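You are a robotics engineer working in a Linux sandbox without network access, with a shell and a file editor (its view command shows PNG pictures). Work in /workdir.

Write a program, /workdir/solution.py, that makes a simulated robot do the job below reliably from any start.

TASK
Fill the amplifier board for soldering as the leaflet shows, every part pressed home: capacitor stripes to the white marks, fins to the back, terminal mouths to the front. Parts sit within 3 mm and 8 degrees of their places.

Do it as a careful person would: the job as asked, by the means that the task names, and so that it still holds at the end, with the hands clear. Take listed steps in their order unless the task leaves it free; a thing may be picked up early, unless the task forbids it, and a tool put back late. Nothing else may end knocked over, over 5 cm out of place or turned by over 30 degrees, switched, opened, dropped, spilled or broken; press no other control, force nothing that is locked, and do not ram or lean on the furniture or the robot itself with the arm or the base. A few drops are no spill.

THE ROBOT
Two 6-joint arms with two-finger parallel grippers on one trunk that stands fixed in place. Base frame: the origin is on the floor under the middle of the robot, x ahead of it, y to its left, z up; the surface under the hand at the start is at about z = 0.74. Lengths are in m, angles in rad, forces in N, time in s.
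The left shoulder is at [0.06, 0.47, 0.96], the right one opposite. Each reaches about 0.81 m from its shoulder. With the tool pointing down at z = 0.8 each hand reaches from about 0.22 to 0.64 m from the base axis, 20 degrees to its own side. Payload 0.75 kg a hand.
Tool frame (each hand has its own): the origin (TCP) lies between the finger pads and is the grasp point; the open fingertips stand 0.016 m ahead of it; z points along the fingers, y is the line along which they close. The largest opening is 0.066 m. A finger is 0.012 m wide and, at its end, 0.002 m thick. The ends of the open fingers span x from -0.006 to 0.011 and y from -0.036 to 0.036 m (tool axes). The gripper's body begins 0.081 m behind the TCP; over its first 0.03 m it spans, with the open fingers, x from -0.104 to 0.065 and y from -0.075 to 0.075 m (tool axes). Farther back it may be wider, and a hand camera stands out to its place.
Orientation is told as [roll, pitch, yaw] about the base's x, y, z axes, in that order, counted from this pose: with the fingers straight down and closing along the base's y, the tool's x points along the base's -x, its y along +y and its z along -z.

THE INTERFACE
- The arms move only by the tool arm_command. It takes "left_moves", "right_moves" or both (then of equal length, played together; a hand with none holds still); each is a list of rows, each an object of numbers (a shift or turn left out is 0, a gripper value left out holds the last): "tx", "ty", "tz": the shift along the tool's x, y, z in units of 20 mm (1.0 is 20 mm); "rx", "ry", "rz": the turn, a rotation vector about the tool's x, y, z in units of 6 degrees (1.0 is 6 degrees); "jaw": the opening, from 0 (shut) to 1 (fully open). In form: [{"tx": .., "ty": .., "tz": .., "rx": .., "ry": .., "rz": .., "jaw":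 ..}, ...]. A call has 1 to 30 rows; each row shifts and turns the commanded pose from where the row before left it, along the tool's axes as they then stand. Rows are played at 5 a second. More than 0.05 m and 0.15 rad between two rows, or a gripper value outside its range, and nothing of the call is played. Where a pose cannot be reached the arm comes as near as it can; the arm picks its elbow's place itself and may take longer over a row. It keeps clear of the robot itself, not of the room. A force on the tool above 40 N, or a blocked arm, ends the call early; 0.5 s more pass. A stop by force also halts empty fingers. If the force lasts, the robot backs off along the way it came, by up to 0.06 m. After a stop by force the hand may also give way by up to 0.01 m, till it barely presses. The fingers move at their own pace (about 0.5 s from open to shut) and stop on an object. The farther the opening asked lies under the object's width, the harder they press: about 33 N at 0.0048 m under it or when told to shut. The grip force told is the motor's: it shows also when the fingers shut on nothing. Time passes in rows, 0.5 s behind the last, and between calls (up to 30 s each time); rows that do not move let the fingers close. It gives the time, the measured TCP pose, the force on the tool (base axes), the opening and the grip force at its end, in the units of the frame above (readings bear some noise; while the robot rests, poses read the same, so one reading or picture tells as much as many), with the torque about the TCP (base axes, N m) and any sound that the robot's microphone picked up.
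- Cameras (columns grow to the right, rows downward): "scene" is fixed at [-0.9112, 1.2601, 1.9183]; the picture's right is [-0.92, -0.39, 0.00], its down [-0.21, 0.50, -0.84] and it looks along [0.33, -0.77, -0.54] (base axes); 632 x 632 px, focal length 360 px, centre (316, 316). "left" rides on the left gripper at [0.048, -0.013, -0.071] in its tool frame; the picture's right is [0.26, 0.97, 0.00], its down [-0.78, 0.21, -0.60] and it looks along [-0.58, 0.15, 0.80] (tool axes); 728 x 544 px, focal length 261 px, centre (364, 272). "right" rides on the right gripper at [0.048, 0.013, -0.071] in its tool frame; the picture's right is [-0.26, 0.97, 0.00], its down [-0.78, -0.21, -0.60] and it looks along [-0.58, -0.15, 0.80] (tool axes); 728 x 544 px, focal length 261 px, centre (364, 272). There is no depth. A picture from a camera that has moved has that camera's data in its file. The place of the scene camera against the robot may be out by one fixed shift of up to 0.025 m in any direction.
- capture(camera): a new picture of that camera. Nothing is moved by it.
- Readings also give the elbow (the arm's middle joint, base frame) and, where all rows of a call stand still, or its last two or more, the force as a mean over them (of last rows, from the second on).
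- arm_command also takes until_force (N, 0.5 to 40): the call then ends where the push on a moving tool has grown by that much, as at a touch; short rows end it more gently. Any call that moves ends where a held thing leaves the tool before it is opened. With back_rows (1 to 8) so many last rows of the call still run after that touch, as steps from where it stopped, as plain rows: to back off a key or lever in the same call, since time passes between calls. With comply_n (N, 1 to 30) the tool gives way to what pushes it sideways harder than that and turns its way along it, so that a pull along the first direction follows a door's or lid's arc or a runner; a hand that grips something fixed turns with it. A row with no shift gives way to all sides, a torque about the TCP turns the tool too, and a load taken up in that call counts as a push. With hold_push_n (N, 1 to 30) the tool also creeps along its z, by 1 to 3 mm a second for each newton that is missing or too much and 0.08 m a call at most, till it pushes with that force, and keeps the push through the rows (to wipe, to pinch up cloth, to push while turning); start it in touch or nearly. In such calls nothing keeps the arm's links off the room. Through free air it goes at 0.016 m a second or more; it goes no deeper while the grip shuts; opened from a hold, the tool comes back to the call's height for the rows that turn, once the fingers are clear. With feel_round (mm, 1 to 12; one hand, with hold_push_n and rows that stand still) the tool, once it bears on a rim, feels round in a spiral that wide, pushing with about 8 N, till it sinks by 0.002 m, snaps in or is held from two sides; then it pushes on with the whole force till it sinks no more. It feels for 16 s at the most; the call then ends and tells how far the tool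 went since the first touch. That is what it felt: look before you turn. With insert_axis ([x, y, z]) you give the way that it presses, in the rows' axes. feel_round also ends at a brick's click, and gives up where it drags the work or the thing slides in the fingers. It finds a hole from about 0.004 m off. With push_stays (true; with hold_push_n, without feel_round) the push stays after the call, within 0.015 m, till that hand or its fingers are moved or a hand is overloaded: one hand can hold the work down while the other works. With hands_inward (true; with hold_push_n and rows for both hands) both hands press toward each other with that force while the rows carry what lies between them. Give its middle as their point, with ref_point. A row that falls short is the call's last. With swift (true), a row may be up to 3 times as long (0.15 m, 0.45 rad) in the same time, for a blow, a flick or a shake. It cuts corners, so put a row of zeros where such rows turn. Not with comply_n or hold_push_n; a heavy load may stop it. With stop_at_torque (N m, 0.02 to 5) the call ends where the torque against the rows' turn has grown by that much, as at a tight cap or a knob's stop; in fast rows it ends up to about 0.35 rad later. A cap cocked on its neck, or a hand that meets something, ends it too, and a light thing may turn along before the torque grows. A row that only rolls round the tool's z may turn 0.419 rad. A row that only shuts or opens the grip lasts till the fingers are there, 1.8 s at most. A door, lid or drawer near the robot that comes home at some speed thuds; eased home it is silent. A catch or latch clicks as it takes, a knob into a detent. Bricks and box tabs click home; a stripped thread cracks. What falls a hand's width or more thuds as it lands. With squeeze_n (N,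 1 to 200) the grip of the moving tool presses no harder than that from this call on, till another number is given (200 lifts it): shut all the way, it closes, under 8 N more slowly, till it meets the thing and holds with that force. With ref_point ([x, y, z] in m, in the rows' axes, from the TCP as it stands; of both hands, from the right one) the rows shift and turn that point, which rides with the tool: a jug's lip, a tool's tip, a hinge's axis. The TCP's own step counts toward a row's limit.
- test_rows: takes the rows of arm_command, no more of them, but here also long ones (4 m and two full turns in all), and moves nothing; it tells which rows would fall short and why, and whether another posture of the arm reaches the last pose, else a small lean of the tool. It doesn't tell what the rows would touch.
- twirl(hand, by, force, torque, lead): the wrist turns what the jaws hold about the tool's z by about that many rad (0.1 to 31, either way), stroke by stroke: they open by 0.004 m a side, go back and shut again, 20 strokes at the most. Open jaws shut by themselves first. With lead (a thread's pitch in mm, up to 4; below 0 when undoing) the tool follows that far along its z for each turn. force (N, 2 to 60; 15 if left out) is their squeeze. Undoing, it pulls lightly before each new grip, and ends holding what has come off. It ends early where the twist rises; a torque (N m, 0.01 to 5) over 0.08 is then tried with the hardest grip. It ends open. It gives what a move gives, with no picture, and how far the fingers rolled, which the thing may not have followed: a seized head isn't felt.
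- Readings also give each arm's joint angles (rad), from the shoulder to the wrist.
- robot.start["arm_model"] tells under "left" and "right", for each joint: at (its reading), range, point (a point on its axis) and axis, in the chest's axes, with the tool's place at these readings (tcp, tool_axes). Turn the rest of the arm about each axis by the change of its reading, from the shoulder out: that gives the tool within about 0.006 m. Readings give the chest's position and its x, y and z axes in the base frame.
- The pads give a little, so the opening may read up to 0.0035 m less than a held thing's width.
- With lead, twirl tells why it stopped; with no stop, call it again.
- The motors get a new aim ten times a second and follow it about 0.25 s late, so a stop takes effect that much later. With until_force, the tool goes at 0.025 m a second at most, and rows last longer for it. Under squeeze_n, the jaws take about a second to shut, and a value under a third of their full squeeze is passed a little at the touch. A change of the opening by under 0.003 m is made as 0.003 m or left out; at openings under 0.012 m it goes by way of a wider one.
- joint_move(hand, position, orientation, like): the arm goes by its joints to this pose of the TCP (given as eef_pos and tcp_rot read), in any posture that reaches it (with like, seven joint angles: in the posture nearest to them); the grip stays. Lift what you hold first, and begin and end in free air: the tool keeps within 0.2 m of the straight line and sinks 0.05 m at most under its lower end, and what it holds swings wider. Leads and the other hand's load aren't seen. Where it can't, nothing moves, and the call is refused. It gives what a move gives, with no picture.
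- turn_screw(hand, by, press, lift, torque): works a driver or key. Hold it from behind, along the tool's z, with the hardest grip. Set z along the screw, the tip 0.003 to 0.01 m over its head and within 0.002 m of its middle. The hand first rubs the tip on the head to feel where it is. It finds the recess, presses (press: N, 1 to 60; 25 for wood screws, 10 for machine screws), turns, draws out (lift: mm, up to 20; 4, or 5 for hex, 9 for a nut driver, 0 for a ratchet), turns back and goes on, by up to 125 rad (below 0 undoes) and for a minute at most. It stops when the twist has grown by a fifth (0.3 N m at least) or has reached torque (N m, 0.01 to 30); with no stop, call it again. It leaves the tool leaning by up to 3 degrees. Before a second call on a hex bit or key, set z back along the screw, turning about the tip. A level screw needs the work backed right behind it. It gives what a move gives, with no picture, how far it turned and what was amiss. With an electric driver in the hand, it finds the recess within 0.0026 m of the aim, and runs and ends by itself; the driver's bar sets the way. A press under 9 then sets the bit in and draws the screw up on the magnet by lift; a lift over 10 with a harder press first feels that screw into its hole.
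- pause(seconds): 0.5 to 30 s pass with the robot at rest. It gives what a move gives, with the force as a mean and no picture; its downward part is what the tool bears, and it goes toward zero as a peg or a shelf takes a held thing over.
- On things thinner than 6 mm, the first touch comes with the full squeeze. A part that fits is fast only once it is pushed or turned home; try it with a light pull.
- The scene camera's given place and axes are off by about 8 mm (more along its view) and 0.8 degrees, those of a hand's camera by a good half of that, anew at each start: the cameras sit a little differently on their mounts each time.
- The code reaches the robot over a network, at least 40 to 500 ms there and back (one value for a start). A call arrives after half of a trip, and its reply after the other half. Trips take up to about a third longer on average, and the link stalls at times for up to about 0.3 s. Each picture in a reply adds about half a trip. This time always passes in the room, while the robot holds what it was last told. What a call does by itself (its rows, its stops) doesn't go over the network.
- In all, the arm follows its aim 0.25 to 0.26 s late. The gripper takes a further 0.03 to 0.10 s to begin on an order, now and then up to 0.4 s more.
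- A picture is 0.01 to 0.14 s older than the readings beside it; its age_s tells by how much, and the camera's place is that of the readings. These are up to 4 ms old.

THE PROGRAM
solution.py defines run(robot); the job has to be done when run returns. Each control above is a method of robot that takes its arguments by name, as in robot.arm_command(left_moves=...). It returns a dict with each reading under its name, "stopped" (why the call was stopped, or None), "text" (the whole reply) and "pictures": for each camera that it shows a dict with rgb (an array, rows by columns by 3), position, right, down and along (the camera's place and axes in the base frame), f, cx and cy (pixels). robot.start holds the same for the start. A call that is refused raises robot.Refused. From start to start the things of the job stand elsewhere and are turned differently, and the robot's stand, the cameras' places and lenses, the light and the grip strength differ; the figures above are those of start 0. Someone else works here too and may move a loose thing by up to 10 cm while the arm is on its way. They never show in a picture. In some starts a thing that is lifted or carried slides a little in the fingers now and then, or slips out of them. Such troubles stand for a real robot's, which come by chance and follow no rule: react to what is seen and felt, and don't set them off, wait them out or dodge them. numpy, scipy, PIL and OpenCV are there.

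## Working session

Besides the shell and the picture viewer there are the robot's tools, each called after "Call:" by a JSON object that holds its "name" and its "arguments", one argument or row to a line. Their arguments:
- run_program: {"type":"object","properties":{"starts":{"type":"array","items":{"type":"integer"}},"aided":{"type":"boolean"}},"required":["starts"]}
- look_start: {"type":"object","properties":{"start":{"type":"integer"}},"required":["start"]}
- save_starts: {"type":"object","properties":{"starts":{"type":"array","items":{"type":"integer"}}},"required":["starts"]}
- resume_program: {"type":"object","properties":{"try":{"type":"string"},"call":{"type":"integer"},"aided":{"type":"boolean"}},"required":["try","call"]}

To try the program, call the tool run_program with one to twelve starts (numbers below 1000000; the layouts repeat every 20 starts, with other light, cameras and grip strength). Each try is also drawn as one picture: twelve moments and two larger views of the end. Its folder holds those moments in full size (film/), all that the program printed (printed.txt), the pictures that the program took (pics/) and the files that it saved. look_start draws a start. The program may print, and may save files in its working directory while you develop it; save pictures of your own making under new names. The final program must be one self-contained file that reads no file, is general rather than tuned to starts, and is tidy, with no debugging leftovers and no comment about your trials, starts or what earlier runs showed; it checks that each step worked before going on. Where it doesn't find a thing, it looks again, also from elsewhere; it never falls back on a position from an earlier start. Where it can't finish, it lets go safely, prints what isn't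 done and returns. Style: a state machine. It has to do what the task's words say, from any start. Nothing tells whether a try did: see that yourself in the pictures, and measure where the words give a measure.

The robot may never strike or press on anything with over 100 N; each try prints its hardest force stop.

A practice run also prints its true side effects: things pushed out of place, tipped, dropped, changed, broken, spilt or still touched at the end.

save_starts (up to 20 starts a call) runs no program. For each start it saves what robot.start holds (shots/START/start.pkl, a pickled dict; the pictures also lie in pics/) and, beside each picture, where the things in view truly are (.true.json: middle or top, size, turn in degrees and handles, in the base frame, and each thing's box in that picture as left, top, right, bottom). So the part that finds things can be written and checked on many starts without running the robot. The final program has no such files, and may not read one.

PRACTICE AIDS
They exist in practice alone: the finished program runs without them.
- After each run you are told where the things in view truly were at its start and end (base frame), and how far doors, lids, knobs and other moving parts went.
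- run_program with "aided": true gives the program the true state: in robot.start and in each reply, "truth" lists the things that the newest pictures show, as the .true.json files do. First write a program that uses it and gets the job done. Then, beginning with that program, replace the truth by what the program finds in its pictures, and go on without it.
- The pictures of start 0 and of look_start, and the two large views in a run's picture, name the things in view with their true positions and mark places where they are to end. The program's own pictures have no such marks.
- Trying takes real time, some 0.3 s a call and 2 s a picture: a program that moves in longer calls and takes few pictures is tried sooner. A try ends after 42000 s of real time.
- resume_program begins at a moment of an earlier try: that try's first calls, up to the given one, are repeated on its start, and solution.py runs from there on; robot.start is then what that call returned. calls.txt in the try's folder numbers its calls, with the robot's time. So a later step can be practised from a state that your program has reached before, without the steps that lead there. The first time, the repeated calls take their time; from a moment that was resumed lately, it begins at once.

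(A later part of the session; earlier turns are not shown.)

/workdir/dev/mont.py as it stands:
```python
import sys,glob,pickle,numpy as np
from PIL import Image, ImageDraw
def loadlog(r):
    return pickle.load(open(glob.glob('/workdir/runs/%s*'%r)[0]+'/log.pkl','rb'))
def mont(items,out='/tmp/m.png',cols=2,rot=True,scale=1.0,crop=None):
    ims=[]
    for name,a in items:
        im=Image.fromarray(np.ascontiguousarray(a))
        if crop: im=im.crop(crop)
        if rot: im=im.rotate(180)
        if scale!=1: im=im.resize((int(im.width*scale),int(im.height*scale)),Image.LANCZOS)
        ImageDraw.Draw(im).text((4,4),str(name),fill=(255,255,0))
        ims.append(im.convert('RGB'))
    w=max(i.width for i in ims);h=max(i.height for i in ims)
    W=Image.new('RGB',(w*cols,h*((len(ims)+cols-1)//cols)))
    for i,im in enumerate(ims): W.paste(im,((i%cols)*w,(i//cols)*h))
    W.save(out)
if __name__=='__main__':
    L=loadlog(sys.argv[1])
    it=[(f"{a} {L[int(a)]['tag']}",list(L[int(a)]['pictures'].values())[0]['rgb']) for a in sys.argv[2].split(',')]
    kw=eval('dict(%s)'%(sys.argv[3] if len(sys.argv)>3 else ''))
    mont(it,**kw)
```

View /tmp/m.png

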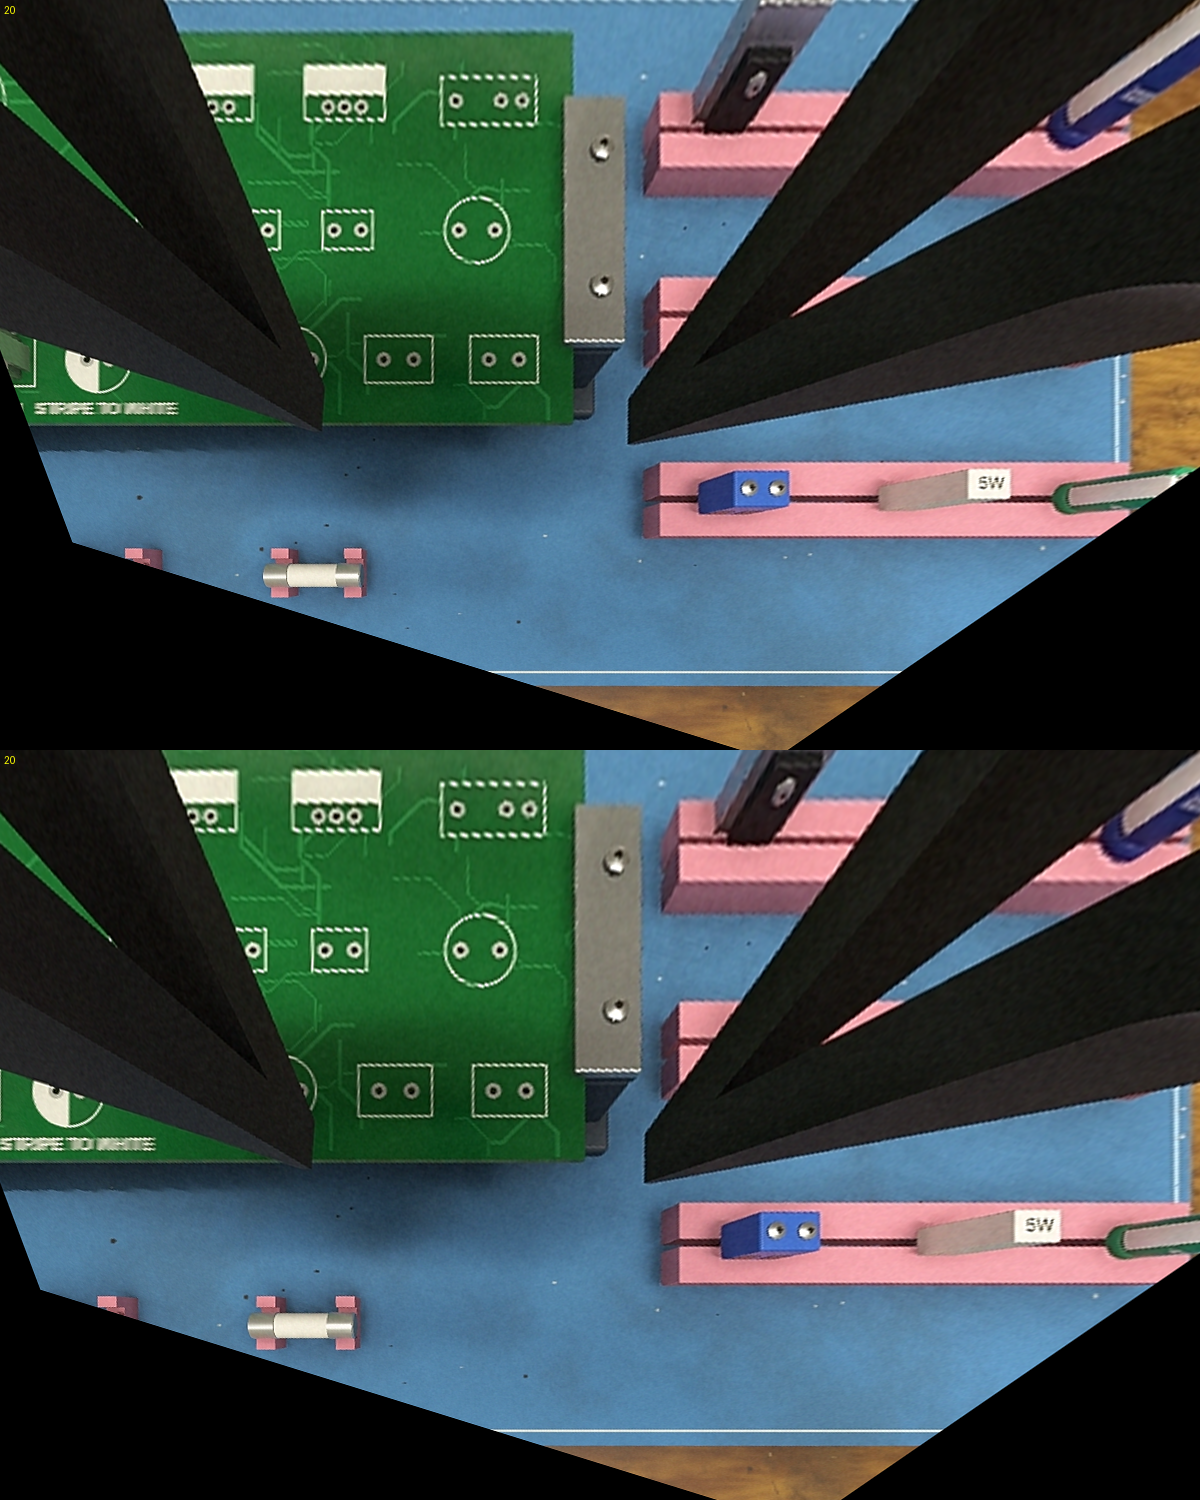

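```bash
mkdir -p /workdir/dev/src; cd /workdir/dev/src; cat > 10_geom.py <<'E'
# ---------------------------------------------------------------- geometry

MM = 0.001
DEG = np.pi / 180
EX, EY, EZ = np.eye(3)


def rot(vector):
    return cv2.Rodrigues(np.asarray(vector, float))[0]


def rotvec(matrix):
    return Rotation.from_matrix(matrix).as_rotvec()


def pose(place=(0, 0, 0), axes=None):
    result = np.eye(4)
    result[:3, 3] = place
    if axes is not None:
        result[:3, :3] = axes
    return result


def inv(frame):
    return pose(-frame[:3, :3].T @ frame[:3, 3], frame[:3, :3].T)


def apply(frame, points):
    return np.asarray(points, float) @ frame[:3, :3].T + frame[:3, 3]


def nudged(frame, step):
    """The frame shifted by step[:3] and turned about its origin by step[3:], in the parent's axes."""
    return pose(frame[:3, 3] + step[:3], rot(step[3:]) @ frame[:3, :3])


def difference(frame, other):
    """The step that nudges other into frame."""
    return np.r_[frame[:3, 3] - other[:3, 3], rotvec(frame[:3, :3] @ other[:3, :3].T)]


def spread(shift, turn):
    """A covariance for a pose from the standard deviations of its shift and turn."""
    return np.diag(np.r_[np.ones(3) * shift, np.ones(3) * turn] ** 2)


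def unit(vector):
    return vector / np.maximum(np.linalg.norm(vector, axis=-1, keepdims=True), 1e-12)


E
cat > 20_edges.py <<'E'
# ---------------------------------------------------------------- fitting shapes to pictures

STEP, LINE, ANY = 0, 1, 2      # an edge that is brighter inside, a thin bright line, any change of colour


class View:
    """A picture with the pose of its camera and a mask of the pixels that may be used."""

    def __init__(self, picture, camera):
        self.rgb = picture["rgb"].astype(np.float32)
        self.f = picture["f"]
        self.centre = np.array([picture["cx"], picture["cy"]]) - 0.5
        self.camera = camera
        self.free = np.ones(self.rgb.shape[:2], bool)

    def project(self, points):
        local = apply(inv(self.camera), points)
        depth = np.maximum(local[..., 2:], 1e-4)
        return self.centre + self.f * local[..., :2] / depth, local[..., 2]

    def usable(self, points, margin=3):
        pixels, depth = self.project(points)
        height, width = self.free.shape
        inside = (depth > 0.01) & (pixels > margin).all(-1) & (pixels < (width - 1 - margin, height - 1 - margin)).all(-1)
        index = np.rint(pixels * inside[..., None]).astype(int)
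        return inside & self.free[index[..., 1], index[..., 0]]

    def colours(self, pixels):
        grid = pixels.astype(np.float32).reshape(len(pixels), -1, 2)
        return cv2.remap(self.rgb, grid, None, cv2.INTER_LINEAR, borderMode=cv2.BORDER_REPLICATE).reshape(pixels.shape[:-1] + (3,))


def edge_points(points, along, inward, kind, mix=(1, 1, 1)):
    """Rows of: point, direction, inner side, colour mix that shows the edge, kind."""
    rows = np.empty((len(points), 13))
    rows[:, 0:3], rows[:, 3:6], rows[:, 6:9], rows[:, 9:12], rows[:, 12] = points, along, inward, unit(np.array(mix, float)), kind
    return rows


def segment(start, end, inward, kind, mix=(1, 1, 1), pitch=1.5 * MM):
    start, end = np.array(start, float), np.array(end, float)
    count = max(1, int(round(np.linalg.norm(end - start) / pitch)) - 1)
    share = (np.arange(count) + 1) / (count + 1)
    return edge_points(start + share[:, None] * (end - start), unit(end - start), inward, kind, mix)


def arc(centre, radius, kind, mix=(1, 1, 1), span=(0, 2 * np.pi), pitch=1.5 * MM):
    count = max(4, int(radius * (span[1] - span[0]) / pitch))
    angle = span[0] + (np.arange(count) + 0.5) / count * (span[1] - span[0])
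    outward = np.c_[np.cos(angle), np.sin(angle), np.zeros(count)]
    return edge_points(centre + radius * outward, np.cross(EZ, outward), -outward, kind, mix)


def rectangle(centre, size, kind, mix=(1, 1, 1), pitch=1.5 * MM):
    a, b = EX * size[0] / 2, EY * size[1] / 2
    return np.vstack([segment(centre + p - q, centre + p + q, -unit(p), kind, mix, pitch)
                      for p, q in ((a, b), (-a, b), (b, a), (-b, a))])


def carried(frame, edges):
    result = edges.copy()
    result[:, 0:3] = apply(frame, edges[:, 0:3])
    result[:, 3:6] = edges[:, 3:6] @ frame[:3, :3].T
    result[:, 6:9] = edges[:, 6:9] @ frame[:3, :3].T
    return result


class Box:
    """An upright box between two corners."""

    def __init__(self, low, high):
        self.low, self.high = np.minimum(low, high) * MM, np.maximum(low, high) * MM

    def hides(self, eye, points, grow):
        ray = points - eye
        ray = np.where(np.abs(ray) < 1e-9, 1e-9, ray)
        a, b = (self.low - grow - eye) / ray, (self.high + grow - eye) / ray
        near, far = np.minimum(a, b).max(1), np.maximum(a, b).min(1)
        return (near < far) & (near < 1) & (far > 0)

    def edges(self, eye, kind=ANY, mix=(1, 1, 1), creases=True, pitch=1.5 * MM):
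        rows, corner = [np.empty((0, 13))], (self.low, self.high)
        for along in range(3):
            i, j = (along + 1) % 3, (along + 2) % 3
            for si, sj in ((0, 0), (0, 1), (1, 0), (1, 1)):
                start = self.low.copy()
                start[i], start[j] = corner[si][i], corner[sj][j]
                end = start.copy()
                end[along] = self.high[along]
                facing = int((eye[i] > start[i]) == si) + int((eye[j] > start[j]) == sj)
                inward = np.eye(3)[i] * (1 - 2 * si) + np.eye(3)[j] * (1 - 2 * sj)
                if facing == 1:
                    rows.append(segment(start, end, inward, kind, mix, pitch))
                elif facing == 2 and creases:
                    rows.append(segment(start, end, np.eye(3)[i] * (1 - 2 * si) - np.eye(3)[j] * (1 - 2 * sj), ANY, pitch=pitch))
        return np.vstack(rows)


class Rod:
    """An upright cylinder."""

    def __init__(self, radius, bottom, top, x=0.0, y=0.0):
        self.radius, self.bottom, self.top, self.axis = radius * MM, bottom * MM, top * MM, np.array([x, y, 0.0]) * MM

    def hides(self, eye, points, grow):
        ray, start = points - eye, eye - self.axis
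        a, b = (ray[:, :2] ** 2).sum(1) + 1e-12, ray[:, :2] @ start[:2]
        root = b * b - a * (start[:2] @ start[:2] - max(self.radius + grow, 0) ** 2)
        half = np.sqrt(np.maximum(root, 0))
        rise = np.where(np.abs(ray[:, 2]) < 1e-9, 1e-9, ray[:, 2])
        p, q = (self.bottom - grow - eye[2]) / rise, (self.top + grow - eye[2]) / rise
        near, far = np.maximum((-b - half) / a, np.minimum(p, q)), np.minimum((half - b) / a, np.maximum(p, q))
        return (root > 0) & (near < far) & (near < 1) & (far > 0)

    def edges(self, eye, kind=ANY, mix=(1, 1, 1), creases=True, pitch=1.5 * MM):
        toward = eye - self.axis
        facing = np.arctan2(toward[1], toward[0])
        half = np.arccos(min(1.0, self.radius / np.linalg.norm(toward[:2])))
        near, far = (facing - half, facing + half), (facing + half, facing - half + 2 * np.pi)
        rows = []
        for side in near:
            outward = np.array([np.cos(side), np.sin(side), 0])
            foot = self.axis + self.radius * outward
            rows.append(segment(foot + self.bottom * EZ, foot + self.top * EZ, -outward, kind, mix, pitch))
        for height, up in ((self.top, 1), (self.bottom, -1)):
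            centre = self.axis + height * EZ
            if (eye[2] - height) * up > 0:
                rows.append(arc(centre, self.radius, kind, mix, far, pitch))
                if creases:
                    rows.append(arc(centre, self.radius, ANY, span=near, pitch=pitch))
            else:
                rim = arc(centre, self.radius, kind, mix, near, pitch)
                rim[:, 6:9] = -up * EZ
                rows.append(rim)
        return np.vstack(rows)


def unhidden(eye, points, bodies, grow):
    """Which points the eye sees past the bodies, which are pairs of a pose and a list of solids."""
    seen = np.ones(len(points), bool)
    for frame, solids in bodies:
        back = inv(frame)
        local_eye, local = apply(back, eye), apply(back, points)
        for solid in solids:
            seen &= ~solid.hides(local_eye, local, grow)
    return seen


class Profiles:
    """How strongly the picture shows each edge point's kind of edge, along the normal through that point."""
    FINE = 0.5      # pixels from one sample to the next

    def __init__(self, view, edges, pivot, reach, thin=2.5):
        pixels, depth = view.project(edges[:, 0:3])
        tangent = unit(view.project(edges[:, 0:3] + 1e-4 * edges[:, 3:6])[0] - pixels)
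        normal = np.c_[-tangent[:, 1], tangent[:, 0]]
        inner = view.project(edges[:, 0:3] + 1e-4 * edges[:, 6:9])[0] - pixels
        normal *= np.where((inner * normal).sum(1) < 0, -1, 1)[:, None]
        cell = np.c_[np.floor(pixels / thin), np.abs(normal[:, 0]) > 0.7]
        self.index = keep = np.sort(np.unique(cell, axis=0, return_index=True)[1])
        edges, pixels, depth, tangent, normal = edges[keep], pixels[keep], depth[keep], tangent[keep], normal[keep]
        self.edges, self.pixels, self.normal = edges, pixels, normal

        slope = np.c_[normal, -(normal * (pixels - view.centre)).sum(1) / view.f] * (view.f / depth)[:, None]
        slope = slope @ view.camera[:3, :3].T
        self.jacobian = np.c_[slope, np.cross(edges[:, 0:3] - pivot, slope)]

        self.half = int(reach / self.FINE)
        offsets = np.arange(-self.half - 8, self.half + 9) * self.FINE
        line = pixels[:, None] + offsets[None, :, None] * normal[:, None]
        colour = sum(view.colours(line + side * tangent[:, None]) for side in (-1, 0, 1)) / 3
        gain = 130 / (40 + ndimage.maximum_filter1d(ndimage.uniform_filter1d(colour.max(2), 5, axis=1), 13, axis=1))
        mixed = (colour * edges[:, None, 9:12]).sum(2)
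        step = 2 * ndimage.gaussian_filter1d(mixed, 1.6, axis=1, order=1)
        ridge = -5 * ndimage.gaussian_filter1d(mixed, 1.8, axis=1, order=2)
        change = 2 * np.linalg.norm(ndimage.gaussian_filter1d(colour, 1.6, axis=1, order=1), axis=2)
        kind = edges[:, 12:13]
        self.raw = np.where(kind == STEP, step, np.where(kind == LINE, ridge, change))[:, 8:-8]
        level = np.maximum(self.raw, 0) * np.minimum(gain[:, 8:-8], 1.5)
        self.strength = level ** 2 / (level ** 2 + 6.0 ** 2)
        middle = self.raw[:, 1:-1]
        self.peak = np.pad((middle > self.raw[:, :-2]) & (middle >= self.raw[:, 2:]), ((0, 0), (1, 1)))
        self.peak &= self.raw > 0.45 * ndimage.maximum_filter1d(self.raw, 9, axis=1)

    def score(self, steps, blur):
        """For each step of the shape, how well its edges then lie on edges of the picture."""
        peaks = self.strength * self.peak
        field = np.minimum(ndimage.gaussian_filter1d(peaks, blur / self.FINE, axis=1, mode="constant") * 2.5 * blur / self.FINE, 1)
        field = np.pad(field - field.mean(1, keepdims=True), ((0, 0), (1, 1))).astype(np.float32)
        index = np.rint((self.jacobian / self.FINE).astype(np.float32) @ steps.T.astype(np.float32)).astype(np.int32)
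        return np.take_along_axis(field, np.clip(index + self.half + 1, 0, 2 * self.half + 2), axis=1).sum(0)

    def match(self, step, width):
        """The offset of the edge that each point belongs to, and its weight."""
        expected = self.jacobian @ step
        offsets = np.arange(-self.half, self.half + 1) * self.FINE
        merit = self.strength * self.peak / (1 + ((offsets - expected[:, None]) / width) ** 2) ** 2
        best = np.clip(merit.argmax(1), 1, 2 * self.half - 1)
        rows = np.arange(len(best))
        a, b, c = (self.raw[rows, best + k] for k in (-1, 0, 1))
        found = offsets[best] + self.FINE * np.clip(0.5 * (a - c) / np.minimum(a - 2 * b + c, -1e-6), -0.5, 0.5)
        return found, self.strength[rows, best] * self.peak[rows, best] / (1 + ((found - expected) / width) ** 2) ** 2


class Fit:
    """A pose fitted to pictures, its covariance, the share of edge points that agree, and their number."""

    def __init__(self, frame, covariance, agreement=0.0, support=0.0):
        self.frame, self.covariance, self.agreement, self.support = frame, covariance, agreement, support


def fit_pose(views, outline, prior, covariance, noise=0.6, start=None):
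    """Fit a shape's pose. outline(view, frame) gives the edge points that the view would show of it."""
    random = np.random.default_rng(0)
    information = np.linalg.inv(covariance)
    frame = prior if start is None else start
    result = Fit(frame, covariance)
    for stage, reach in enumerate((None, 7, 4, 3)):
        sets = [(view, outline(view, frame)) for view in views]
        sets = [(view, edges) for view, edges in sets if len(edges) > 3]
        if not sets:
            return result
        step, scatter = np.zeros(6), np.linalg.cholesky(covariance)
        if stage == 0:
            reach = max(np.percentile(np.linalg.norm(Profiles(view, edges[::5], frame[:3, 3], 1).jacobian @ scatter, axis=1), 70)
                        for view, edges in sets) * 3
            reach = float(np.clip(reach, 5, 45))
        profiles = [Profiles(view, edges, frame[:3, 3], reach, 2.5 if stage else 4.0) for view, edges in sets]
        offset = difference(frame, prior)
        if stage == 0:
            step = search(profiles, scatter, information, offset, reach, random)
        for width in ((2.5, 1.5, 1.0, 1.0), (1.5, 1.0, 0.8), (1.0, 0.7, 0.7), (0.7, 0.7))[stage]:
            normal, pull, weights = information.copy(), -information @ offset, []
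            for each in profiles:
                found, weight = each.match(step, width)
                normal += each.jacobian.T @ (each.jacobian * weight[:, None]) / noise ** 2
                pull += each.jacobian.T @ (found * weight) / noise ** 2
                weights.append(weight)
            step = np.linalg.solve(normal, pull)
        frame = nudged(frame, step)
        weights = np.concatenate(weights)
        result = Fit(frame, np.linalg.inv(normal), weights.mean(), weights.sum())
    return result


def search(profiles, scatter, information, offset, reach, random):
    """The best of many random steps, drawn ever closer around the best ones so far."""
    steps = np.vstack([np.zeros(6), random.standard_normal((1500, 6)) @ scatter.T])
    blur = reach / 7
    while True:
        merit = sum(each.score(steps, max(blur, 1.0)) for each in profiles)
        merit -= np.einsum("ij,jk,ik->i", steps + offset, information, steps + offset) * 0.5
        best = steps[np.argsort(-merit)[:25]]
        if blur < 0.8:
            return best[0]
        blur *= 0.65
        shape = np.linalg.cholesky(0.3 * np.cov(best.T) + scatter @ scatter.T * (0.5 * blur / reach) ** 2)
        steps = np.vstack([best, np.repeat(best, 30, axis=0) + random.standard_normal((750, 6)) @ shape.T])


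E
cat > 00_head.py <<'E'
"""Fill the amplifier board as the leaflet shows."""
import cv2
import numpy as np
from scipy import ndimage
from scipy.spatial.transform import Rotation

E
cd ..; cat > core.py <<'E'
import glob,os
_d=os.path.dirname(os.path.abspath(__file__))
for _f in sorted(glob.glob(_d+'/src/*.py')): exec(compile(open(_f).read(),_f,'exec'))
np.set_printoptions(precision=4,suppress=True,linewidth=200)
from mont import *
def pic(d): return list(d['pictures'].values())[0]
def campose(p): return pose(p['position'],Rotation.from_matrix(np.array([p['right'],p['down'],p['along']]).T).as_matrix())
def toolpose(d,h): return pose(d[h+'_eef_pos'],Rotation.from_euler('xyz',d[h+'_tcp_rot']).as_matrix()@np.diag([-1.,1,-1]))
def overlay(view,edges,scale=2,col=(255,255,0),img=None,crop=None):
    im=cv2.resize(view.rgb.astype(np.uint8),None,fx=scale,fy=scale,interpolation=cv2.INTER_CUBIC) if img is None else img
    if len(edges):
        uv,_=view.project(edges[:,:3])
        for u,v in (uv+0.5)*scale-0.5:
            if abs(u)<1e4 and abs(v)<1e4: cv2.circle(im,(int(round(u*4)),int(round(v*4))),3,col,-1,cv2.LINE_AA,2)
    return im
E
cat > fing.py <<'E'
from core import *
from scipy.optimize import least_squares
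# hand-picked points in 004 #15 (right, open), #37 (left, open) to start a finger model
L=loadlog('004')
MOUNT={h:inv(toolpose(L[0],h))@campose(L[0]['pictures'][h]) for h in ('left','right')}
print(MOUNT)
def ray(h,u,v): 
    M=MOUNT[h]; return M[:3,3],M[:3,:3]@np.array([(u-363.5)/260.8,(v-271.5)/260.8,1])
def tri(a,b):
    # a on finger y<0, b on finger y>0 (mirror)
    (p,d),(q,e)=a,b; q=q*[1,-1,1]; e=e*[1,-1,1]
    t=np.linalg.lstsq(np.c_[d,-e],q-p,rcond=None)[0]; return (p+t[0]*d)*1e3,(q+t[1]*e)*1e3
for n,a,b in [('tip near',(279,233),(443,191)),('tip far',(287,251),(444,210)),('win apex',(269,271),(464,228)),('win far base',(224,459),(570,421)),('far base',(241,465),(563,432)),('notch',(160,310),(548,229)),('wnotch',(182,351),(540,282))]:
    print(n,tri(ray('right',*a),ray('right',*b)))
for n,a,b in [('tip near',(281,197),(457,241)),('tip far',(279,224),(447,264)),('win apex',(258,237),(469,284)),('win far base',(128,473),(523,505)),('far base',(138,485),(497,505)),('notch',(160,256),(595,340)),('wnotch',(143,319),(573,389))]:
    print(n,tri(ray('left',*a),ray('left',*b)))
E
python3 fing.py
```

```text
{'left': array([[ 0.256 , -0.7753, -0.5774,  0.0473],
       [ 0.9667,  0.2053,  0.153 , -0.012 ],
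       [-0.    , -0.5973,  0.802 , -0.0704],
       [ 0.    ,  0.    ,  0.    ,  1.    ]]), 'right': array([[-0.2561, -0.7754, -0.5772,  0.0479],
       [ 0.9667, -0.2057, -0.1525,  0.0113],
       [-0.0005, -0.597 ,  0.8022, -0.0713],
       [ 0.    ,  0.    ,  0.    ,  1.    ]])}
tip near (array([ 13.4465, -28.19  ,   9.4745]), array([ 13.7764, -28.1957,   9.6125]))
tip far (array([  7.0414, -27.5827,   7.3423]), array([  8.1375, -27.6487,   7.879 ]))
win apex (array([  8.3485, -29.8381,  -5.5125]), array([  8.1005, -29.8418,  -5.6639]))
win far base (array([ -6.5998, -33.3454, -50.9466]), array([ -6.5771, -33.3456, -50.8862]))
far base (array([-13.7387, -34.0238, -49.8698]), array([-13.7534, -34.0239, -49.9123]))
notch (array([ 25.2623, -31.8373, -38.4392]), array([ 24.9475, -31.8439, -38.6646]))
wnotch (array([ 18.6069, -29.6376, -42.7169]), array([ 18.8786, -29.644 , -42.4479]))
tip near (array([ 14.3657, -27.9771,   2.9744]), array([ 14.133 , -27.9744,   2.8704]))
tip far (array([  6.9086, -27.4084,   0.4999]), array([  6.5013, -27.3993,   0.2697]))
win apex (array([  9.2213, -29.4973, -12.3721]), array([  9.0482, -29.4956, -12.4852]))
win far base (array([ -8.0239, -34.096 , -57.0502]), array([ -8.0534, -34.0954, -57.1712]))
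far base (array([-17.8737, -35.4386, -56.2027]), array([-17.6732, -35.3962, -55.2147]))
notch (array([ 24.8068, -30.9305, -44.6222]), array([ 25.0179, -30.9272, -44.4355]))
wnotch (array([ 15.2468, -33.5377, -46.646 ]), array([ 15.2094, -33.5375, -46.6963]))
```

```bash
cd /workdir/dev; cat > /tmp/a.py <<'E'
import sys; sys.path.insert(0,'/workdir/dev')
from core import *
L=loadlog('007_start3')
it=[]
for i in (4,6,8,10):
    a=pic(L[i])['rgb'].astype(float)/255; print(L[i]['tag'],L[i-1]['right_finger_gap'])
    it.append((i,(np.clip(a*1.0,0,1)**0.45*255).astype(np.uint8)))
mont(it,cols=2,rot=False)
E
python3 /tmp/a.py
```

```text
finger 0.066
finger 0.04
finger 0.02
finger 0.008
```

View /tmp/m.png

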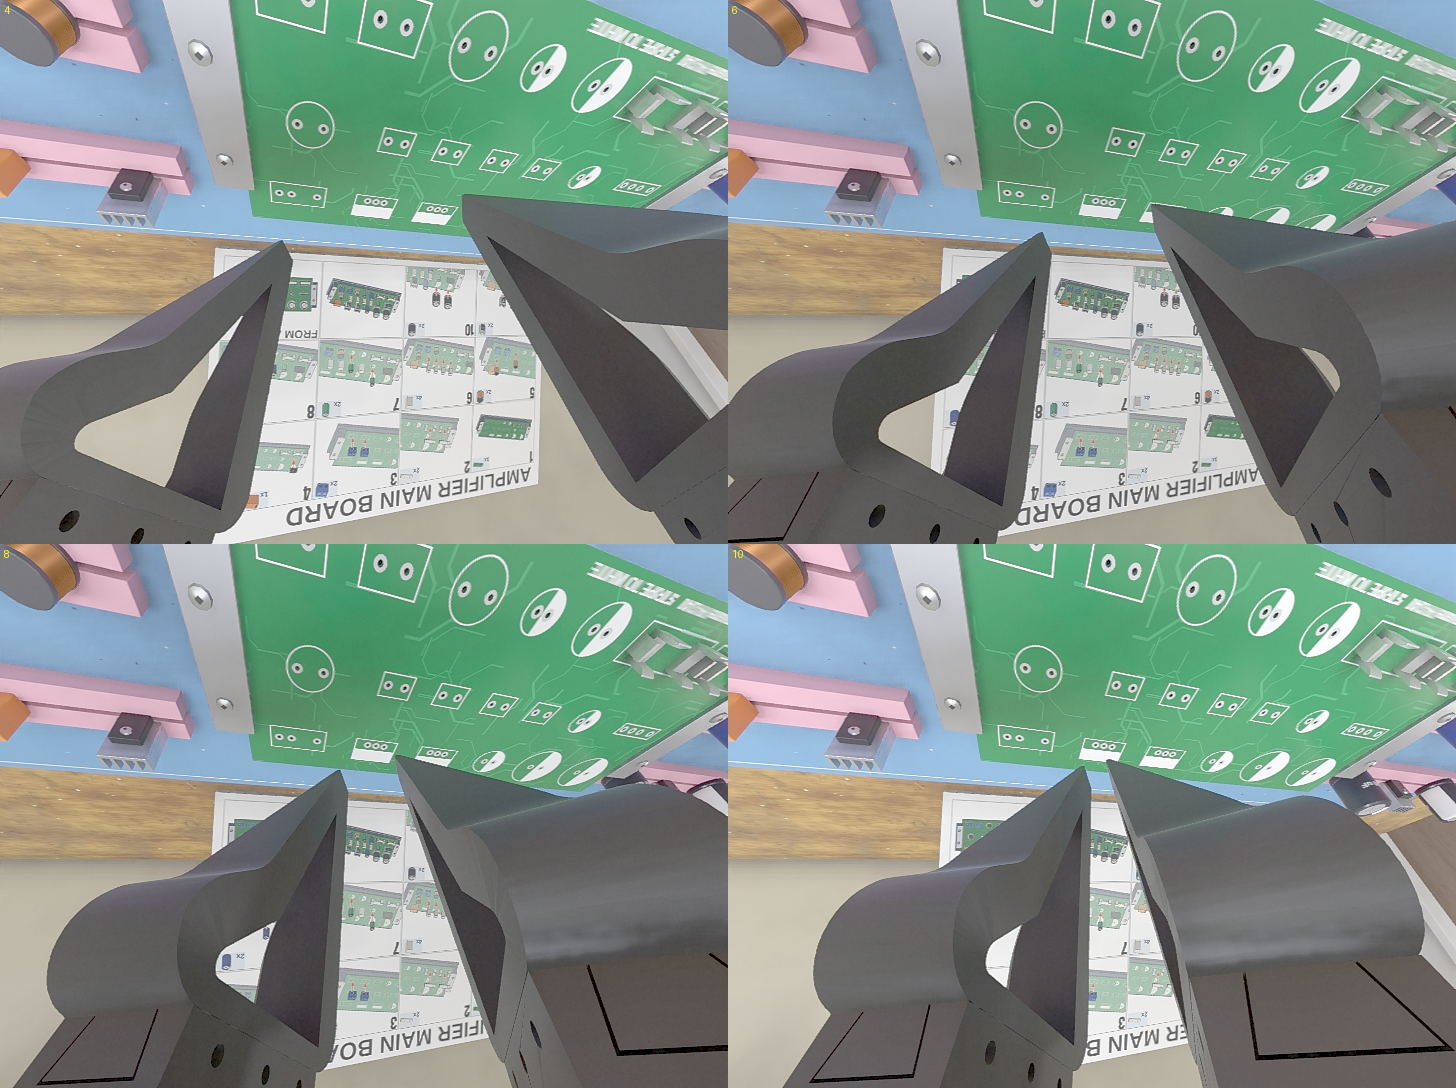

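```bash
cd /workdir/dev; cat > fing.py <<'E'
from core import *
from scipy.optimize import least_squares
L=loadlog('007_start3')
M0=inv(toolpose(L[0],'right'))@campose(L[0]['pictures']['right'])
N=['near','far','apex','base','wnotch','notch']
O={66:[[(282,240),(292,260),(272,286),(221,509),(172,392),(140,345)],[(463,196),(464,222),(488,237),(638,483),(623,321),(608,252)]],
40:[[(314,232),(323,252),(307,277),(275,503),(226,386),(205,333)],[(423,205),(426,229),(443,246),(551,488),(530,336),(521,271)]],
20:[[(339,226),(347,247),(336,269),(318,500),None,(263,318)],[(396,211),(398,233),(409,252),(495,492),None,(447,285)]],
8:[[(356,222),(363,243),(354,265),(347,498),None,(300,318)],[(380,215),None,None,None,None,(410,291)]]}
X0=np.array([[7,0,16],[-2,0,16],[2,0,0],[-8,3,-50],[18,3,-40],[25,3,-38]],float)
def res(x):
    M=nudged(M0,x[:6]*[1e-3,1e-3,1e-3,1e-2,1e-2,1e-2]); X=X0+x[6:].reshape(-1,3); out=[]
    for g,(A,B) in O.items():
        for s,pts in ((-1,A),(1,B)):
            for k,p in enumerate(pts):
                if p is None: continue
                q=apply(inv(M),(X[k]+[0,g/2,0])*[1,s,1]*1e-3); out+=list(q[:2]/q[2]*260.8+[363.5,271.5]-p)
    return np.r_[out,x[4]*10,(X[0,2]+X[1,2])/2-16,(X[0,0]+X[1,0])/2-2.5]
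r=least_squares(res,np.zeros(24),loss='soft_l1'); print(r.x[:6]); print(X0+r.x[6:].reshape(-1,3)); print(np.abs(r.fun).mean())
M=nudged(M0,r.x[:6]*[1e-3,1e-3,1e-3,1e-2,1e-2,1e-2])
# back-project further outline points on the inner face plane and triangulate outer ones
X=X0+r.x[6:].reshape(-1,3); A=np.linalg.lstsq(np.c_[X[:,0],X[:,2],np.ones(6)],X[:,1],rcond=None)[0]; print('inner plane y=',A)
def onface(u,v,g,s):
    d=M[:3,:3]@[(u-363.5)/260.8,(v-271.5)/260.8,1]; p=M[:3,3]*1e3; d=d*[1,s,1]; p=p*[1,s,1]-[0,g/2,0]
    n=np.array([A[0],-1,A[1]]); t=-(n@p+A[2])/(n@d); return (p+t*d).round(1)
for u,v in [(241,510),(236,525),(222,533),(120,507),(40,478),(22,445),(35,400),(70,365),(100,352),(140,345)]: print(u,v,onface(u,v,66,-1))
def tri(obs):
    A_=[];b=[]
    for u,v,g,s in obs:
        d=unit(M[:3,:3]@[(u-363.5)/260.8,(v-271.5)/260.8,1])*[1,s,1]; p=M[:3,3]*1e3*[1,s,1]-[0,g/2,0]
        Q=np.eye(3)-np.outer(d,d); A_.append(Q); b.append(Q@p)
    return np.linalg.lstsq(np.vstack(A_),np.concatenate(b),rcond=None)[0].round(1)
print('outer base',tri([(68,472,20,-1),(110,469,8,-1),(694,409,8,1)]),'inner base',tri([(194,459,20,-1),(527,428,20,1),(461,433,8,1),(655,414,40,1)]))
print('outer notch',tri([(525,264,8,1),(577,253,20,1),(644,237,40,1),(160,333,20,-1)]))
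print('outer bulge',tri([(585,254,8,1),(650,238,20,1),(110,341,20,-1)]))
E
python3 fing.py
```

```text
[-1.515  -1.1919  1.8174  0.7082  0.      0.7579]
[[  6.512    0.583   17.2291]
 [ -1.512   -0.2598  14.7709]
 [  0.8608   1.9177  -2.097 ]
 [-18.811    7.2617 -55.2077]
 [  8.5267   6.4528 -43.0129]
 [ 19.2777   5.557  -39.8015]]
1.2069356328828673
inner plane y= [ 0.0055 -0.1012  1.7487]
241 510 [-26.    7.1 -54.1]
236 525 [-26.1   7.3 -56.6]
222 533 [-22.2   7.5 -58.5]
120 507 [  4.5   7.8 -59.3]
40 478 [ 17.6   7.8 -59. ]
22 445 [ 22.2   7.6 -56.9]
35 400 [ 25.1   7.2 -52.7]
70 365 [ 25.4   6.7 -47.8]
100 352 [ 23.8   6.4 -44.5]
140 345 [ 19.8   5.9 -40.3]
outer base [ 16.6  27.7 -58.4] inner base [ 17.7   7.9 -58.9]
outer notch [ 21.9  21.1 -41.1]
outer bulge [ 25.2  25.6 -44.9]
```

```bash
cd /workdir/dev; cat > fing2.py <<'E'
from core import *
from scipy.optimize import least_squares
import scipy.sparse as sp
LN=np.array([[[-1.5,0,15],[-25,7,-51]],[[6.5,0.8,17],[17,16.5,-28]],[[-1.5,0,15],[6.5,0.3,17]]],float)
INW=np.array([[1,0,-0.3],[-1,-0.5,-0.3],[0,0,-1.]])
def fedges(LN,gap):
    rows=[];ids=[]
    for s in (-1,1):
        for k in range(3):
            a,b=(LN[k]*MM+[0,gap/2,0])*[1,s,1]
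            e=segment(a,b,INW[k]*[1,s,1],STEP,(-1,-1,-1),pitch=1*MM); rows.append(e)
            t=(np.arange(len(e))+1)/(len(e)+1); ids.append(np.c_[np.full(len(e),s),np.full(len(e),k),t])
    return np.vstack(rows),np.vstack(ids)
cams=[]
for st in (3,8,12,14,19):
    L=loadlog('007_start%d'%st)
    for h in ('left','right'):
        P=[(pic(L[i]),L[i-1][h+'_finger_gap']) for i in range(1,len(L)) if L[i]['tag']=='finger' and h in L[i]['pictures'] and L[i-1][h+'_finger_gap']>0.015]
        cams.append((f'{st}{h}',inv(toolpose(L[0],h))@campose(L[0]['pictures'][h]),P))
for st in range(20):
    if st in (3,8,12,14,19): continue
    S=pickle.load(open(f'../shots/{st}/start.pkl','rb'))
    for h in ('left','right'): cams.append((f'{st}{h}',inv(toolpose(S,h))@campose(S['pictures'][h]),[(S['pictures'][h],S[h+'_finger_gap'])]))
for it in range(3):
    obs=[];Ms=[]
    for ci,(name,M0,P) in enumerate(cams):
        views=[View(p,M0) for p,g in P]
        for v,(p,g) in zip(views,P): v.gap=g
        def outline(v,X):
            e=carried(X,fedges(LN,v.gap)[0]); return e[v.usable(e[:,:3])]
        # hand moves about the camera
        pv=pose(M0[:3,3])
        f=fit_pose(views,lambda v,X:outline(v,X@inv(pv)),pv,spread(4*MM,0.6*DEG))
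        X=f.frame@inv(pv); M=inv(X)@M0; Ms.append(M)
        d=difference(M,M0)
        if it==2: print(name,(d[:3]*1e3).round(1),np.degrees(d[3:]).round(2),round(f.agreement,2))
        for v in views:
            v.camera=M; e,ids=fedges(LN,v.gap); ok=v.usable(e[:,:3]); e=e[ok];ids=ids[ok]
            pr=Profiles(v,e,M[:3,3],4); fo,w=pr.match(np.zeros(6),1.5)
            if f.agreement>0.35: obs.append((ci,v.gap,ids[pr.index],pr.pixels+fo[:,None]*pr.normal,pr.normal,w))
    def res(x):
        Ln=LN+x[:18].reshape(3,2,3); out=[]
        for ci,g,ids,px,n,w in obs:
            M=nudged(Ms[ci],x[18+6*ci:24+6*ci]*[1e-3,1e-3,1e-3,1e-2,1e-2,1e-2]); k=ids[:,1].astype(int)
            P=(Ln[k,0]+(Ln[k,1]-Ln[k,0])*ids[:,2:])*MM+[0,g/2,0]; P[:,1]*=ids[:,0]
            q=apply(inv(M),P); out.append((((q[:,:2]/q[:,2:]*260.8+[363.5,271.5])-px)*n).sum(1)*np.sqrt(w)/0.5)
        pri=[difference(nudged(Ms[ci],x[18+6*ci:24+6*ci]*[1e-3,1e-3,1e-3,1e-2,1e-2,1e-2]),cams[ci][1])/np.r_[[3e-3]*3,[0.4*DEG]*3] for ci in range(len(cams))]
        return np.r_[np.concatenate(out),np.concatenate(pri),x[:18]*0.3]
    x=np.zeros(18+6*len(cams))
    for k in range(2):
        r0=res(x); J=np.zeros((len(r0),len(x)),np.float32)
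        for j in range(18): d=x.copy(); d[j]+=1e-3; J[:,j]=(res(d)-r0)/1e-3
        owner=np.concatenate([np.full(len(o[5]),o[0]) for o in obs]+[np.repeat(np.arange(len(cams)),6)]); rows=np.arange(len(owner))
        for j in range(6): d=x.copy(); d[18+j::6]+=1e-3; J[rows,18+6*owner+j]=((res(d)-r0)/1e-3)[:len(owner)]
        w=1/np.sqrt(1+r0**2); w[-18-6*len(cams):]=1; Jw=(J*w[:,None].astype(np.float32)).astype(float)
        x-=np.linalg.solve(Jw.T@Jw,Jw.T@(r0*w))
    LN=LN+x[:18].reshape(3,2,3); print(LN.round(2).tolist(),np.median(abs(res(x)))*0.5)
pickle.dump((LN,{c[0]:M for c,M in zip(cams,Ms)}),open('fing.pkl','wb'))
it=[]
for ci in (1,4):
    v=View(cams[ci][2][0][0],Ms[ci]); v.rgb=(v.rgb/255)**0.5*255; it.append((ci,overlay(v,fedges(LN,cams[ci][2][0][1])[0])[300:,300:1200]))
mont(it,rot=False)
E
time python3 fing2.py
```

```text
[[[-1.38, -0.05, 14.22], [-23.37, 6.15, -45.5]], [[7.05, -0.01, 19.15], [17.15, 19.43, -28.68]], [[-1.88, 0.17, 17.17], [5.67, 0.31, 19.26]]] 0.924883912108766
[[[-1.1, -0.16, 14.93], [-22.98, 5.96, -44.97]], [[6.94, -0.52, 19.95], [17.05, 20.87, -29.57]], [[-1.3, 0.31, 16.89], [5.88, 0.55, 19.79]]] 0.1637780932900952
3left [ 1.6 -5.1 -3.4] [-0.31  0.3   0.32] 0.73
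3right [-0.1 -0.8 -0.6] [ 0.47 -0.14  0.57] 0.8
8left [ 4.7 -3.6 -3.5] [0.12 0.4  0.07] 0.78
8right [-3.8  1.3  3.5] [0.74 0.57 0.15] 0.78
12left [-7.   0.1 -0.6] [ 0.15  0.07 -0.05] 0.75
12right [ 6.  -2.8 -0.7] [ 0.16 -0.04  0.25] 0.79
14left [ 7.  -1.4 -9.4] [-0.37  0.05 -0.06] 0.78
14right [-8.1 -0.6  5.5] [ 0.28 -0.56 -0.05] 0.79
19left [ 2.6 -0.8  2.9] [-0.7   0.54 -0.61] 0.75
19right [-0.2 -0.1 -2.4] [ 0.15  0.3  -0.29] 0.78
0left [4.7 3.6 3.1] [ 0.05 -0.22  1.75] 0.75
0right [ 0.4 -2.4  1.9] [ 0.68 -0.51  0.32] 0.82
1left [ 5.   5.2 -3.2] [0.53 0.05 1.28] 0.68
1right [ 5.1  3.2 -4.2] [-0.34 -0.25 -0.36] 0.82
2left [ 0.7 -2.4 -2.6] [-0.17 -0.36  0.  ] 0.81
2right [-1.7 -1.3 -3.1] [-0.08 -0.   -0.81] 0.81
4left [-2.1  0.5 -2.8] [ 0.12  0.27 -0.38] 0.71
4right [-4.1  4.6 -5.1] [0.52 0.26 0.41] 0.83
5left [ 0.6 -2.4 -3.4] [-0.15  0.25  0.01] 0.81
5right [ 6.8  4.8 -4.9] [ 0.3  -0.06 -0.31] 0.85
6left [-3.2  2.7  6.1] [-0.37  0.51 -0.23] 0.81
6right [-6.4 -4.4  8.9] [ 0.6  -0.37 -0.03] 0.64
7left [ 0.6 -0.5 -2. ] [-0.68  0.15  0.06] 0.78
7right [-4.8 -1.4  5.3] [ 0.22 -0.14  0.02] 0.82
9left [ 1.9  2.8 -5.8] [ 0.06  0.04 -0.42] 0.76
9right [ 0.8 -1.3  4.1] [ 0.05 -0.27 -0.02] 0.8
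10left [-3.9  0.9 -0.5] [0.23 0.28 0.57] 0.8
10right [ 0.4  0.8 -2.5] [ 0.11 -0.13  0.1 ] 0.8
11left [ 1.2 -0.   0.7] [-0.03  0.27 -0.3 ] 0.79
11right [-0.3 -1.  -4.2] [ 0.18 -0.05 -0.13] 0.76
13left [-6.7 -4.7 -5.7] [-0.16  0.01  0.66] 0.41
13right [-0.1  5.7  0.6] [-0.11 -0.68  0.26] 0.83
15left [-3.5  1.2  4.5] [ 0.04 -0.16 -0.24] 0.78
15right [-1.2 -0.3 -5.2] [-0.13 -0.01 -0.03] 0.85
16left [ 7.3  0.4 -1.8] [ 0.01 -0.2  -0.13] 0.8
16right [-0.4  4.7  3.2] [-0.22 -0.11  0.24] 0.82
17left [ 2.5  2.4 -0.3] [-0.22  0.05 -0.31] 0.78
17right [2.9 6.1 0.9] [ 0.76 -0.25 -0.04] 0.79
18left [-3.5  0.1  8.6] [ 0.11 -0.23 -0.24] 0.81
18right [ 0.5 -1.   2.8] [ 0.17  0.06 -0.08] 0.78
[[[-1.35, -0.11, 14.77], [-23.33, 6.04, -45.34]], [[6.84, -0.69, 20.68], [16.88, 20.98, -28.95]], [[-0.09, 0.03, 14.56], [5.83, 0.78, 20.26]]] 0.23412251526359362
real	0m8.140s
user	0m14.130s
sys	0m0.420s
```

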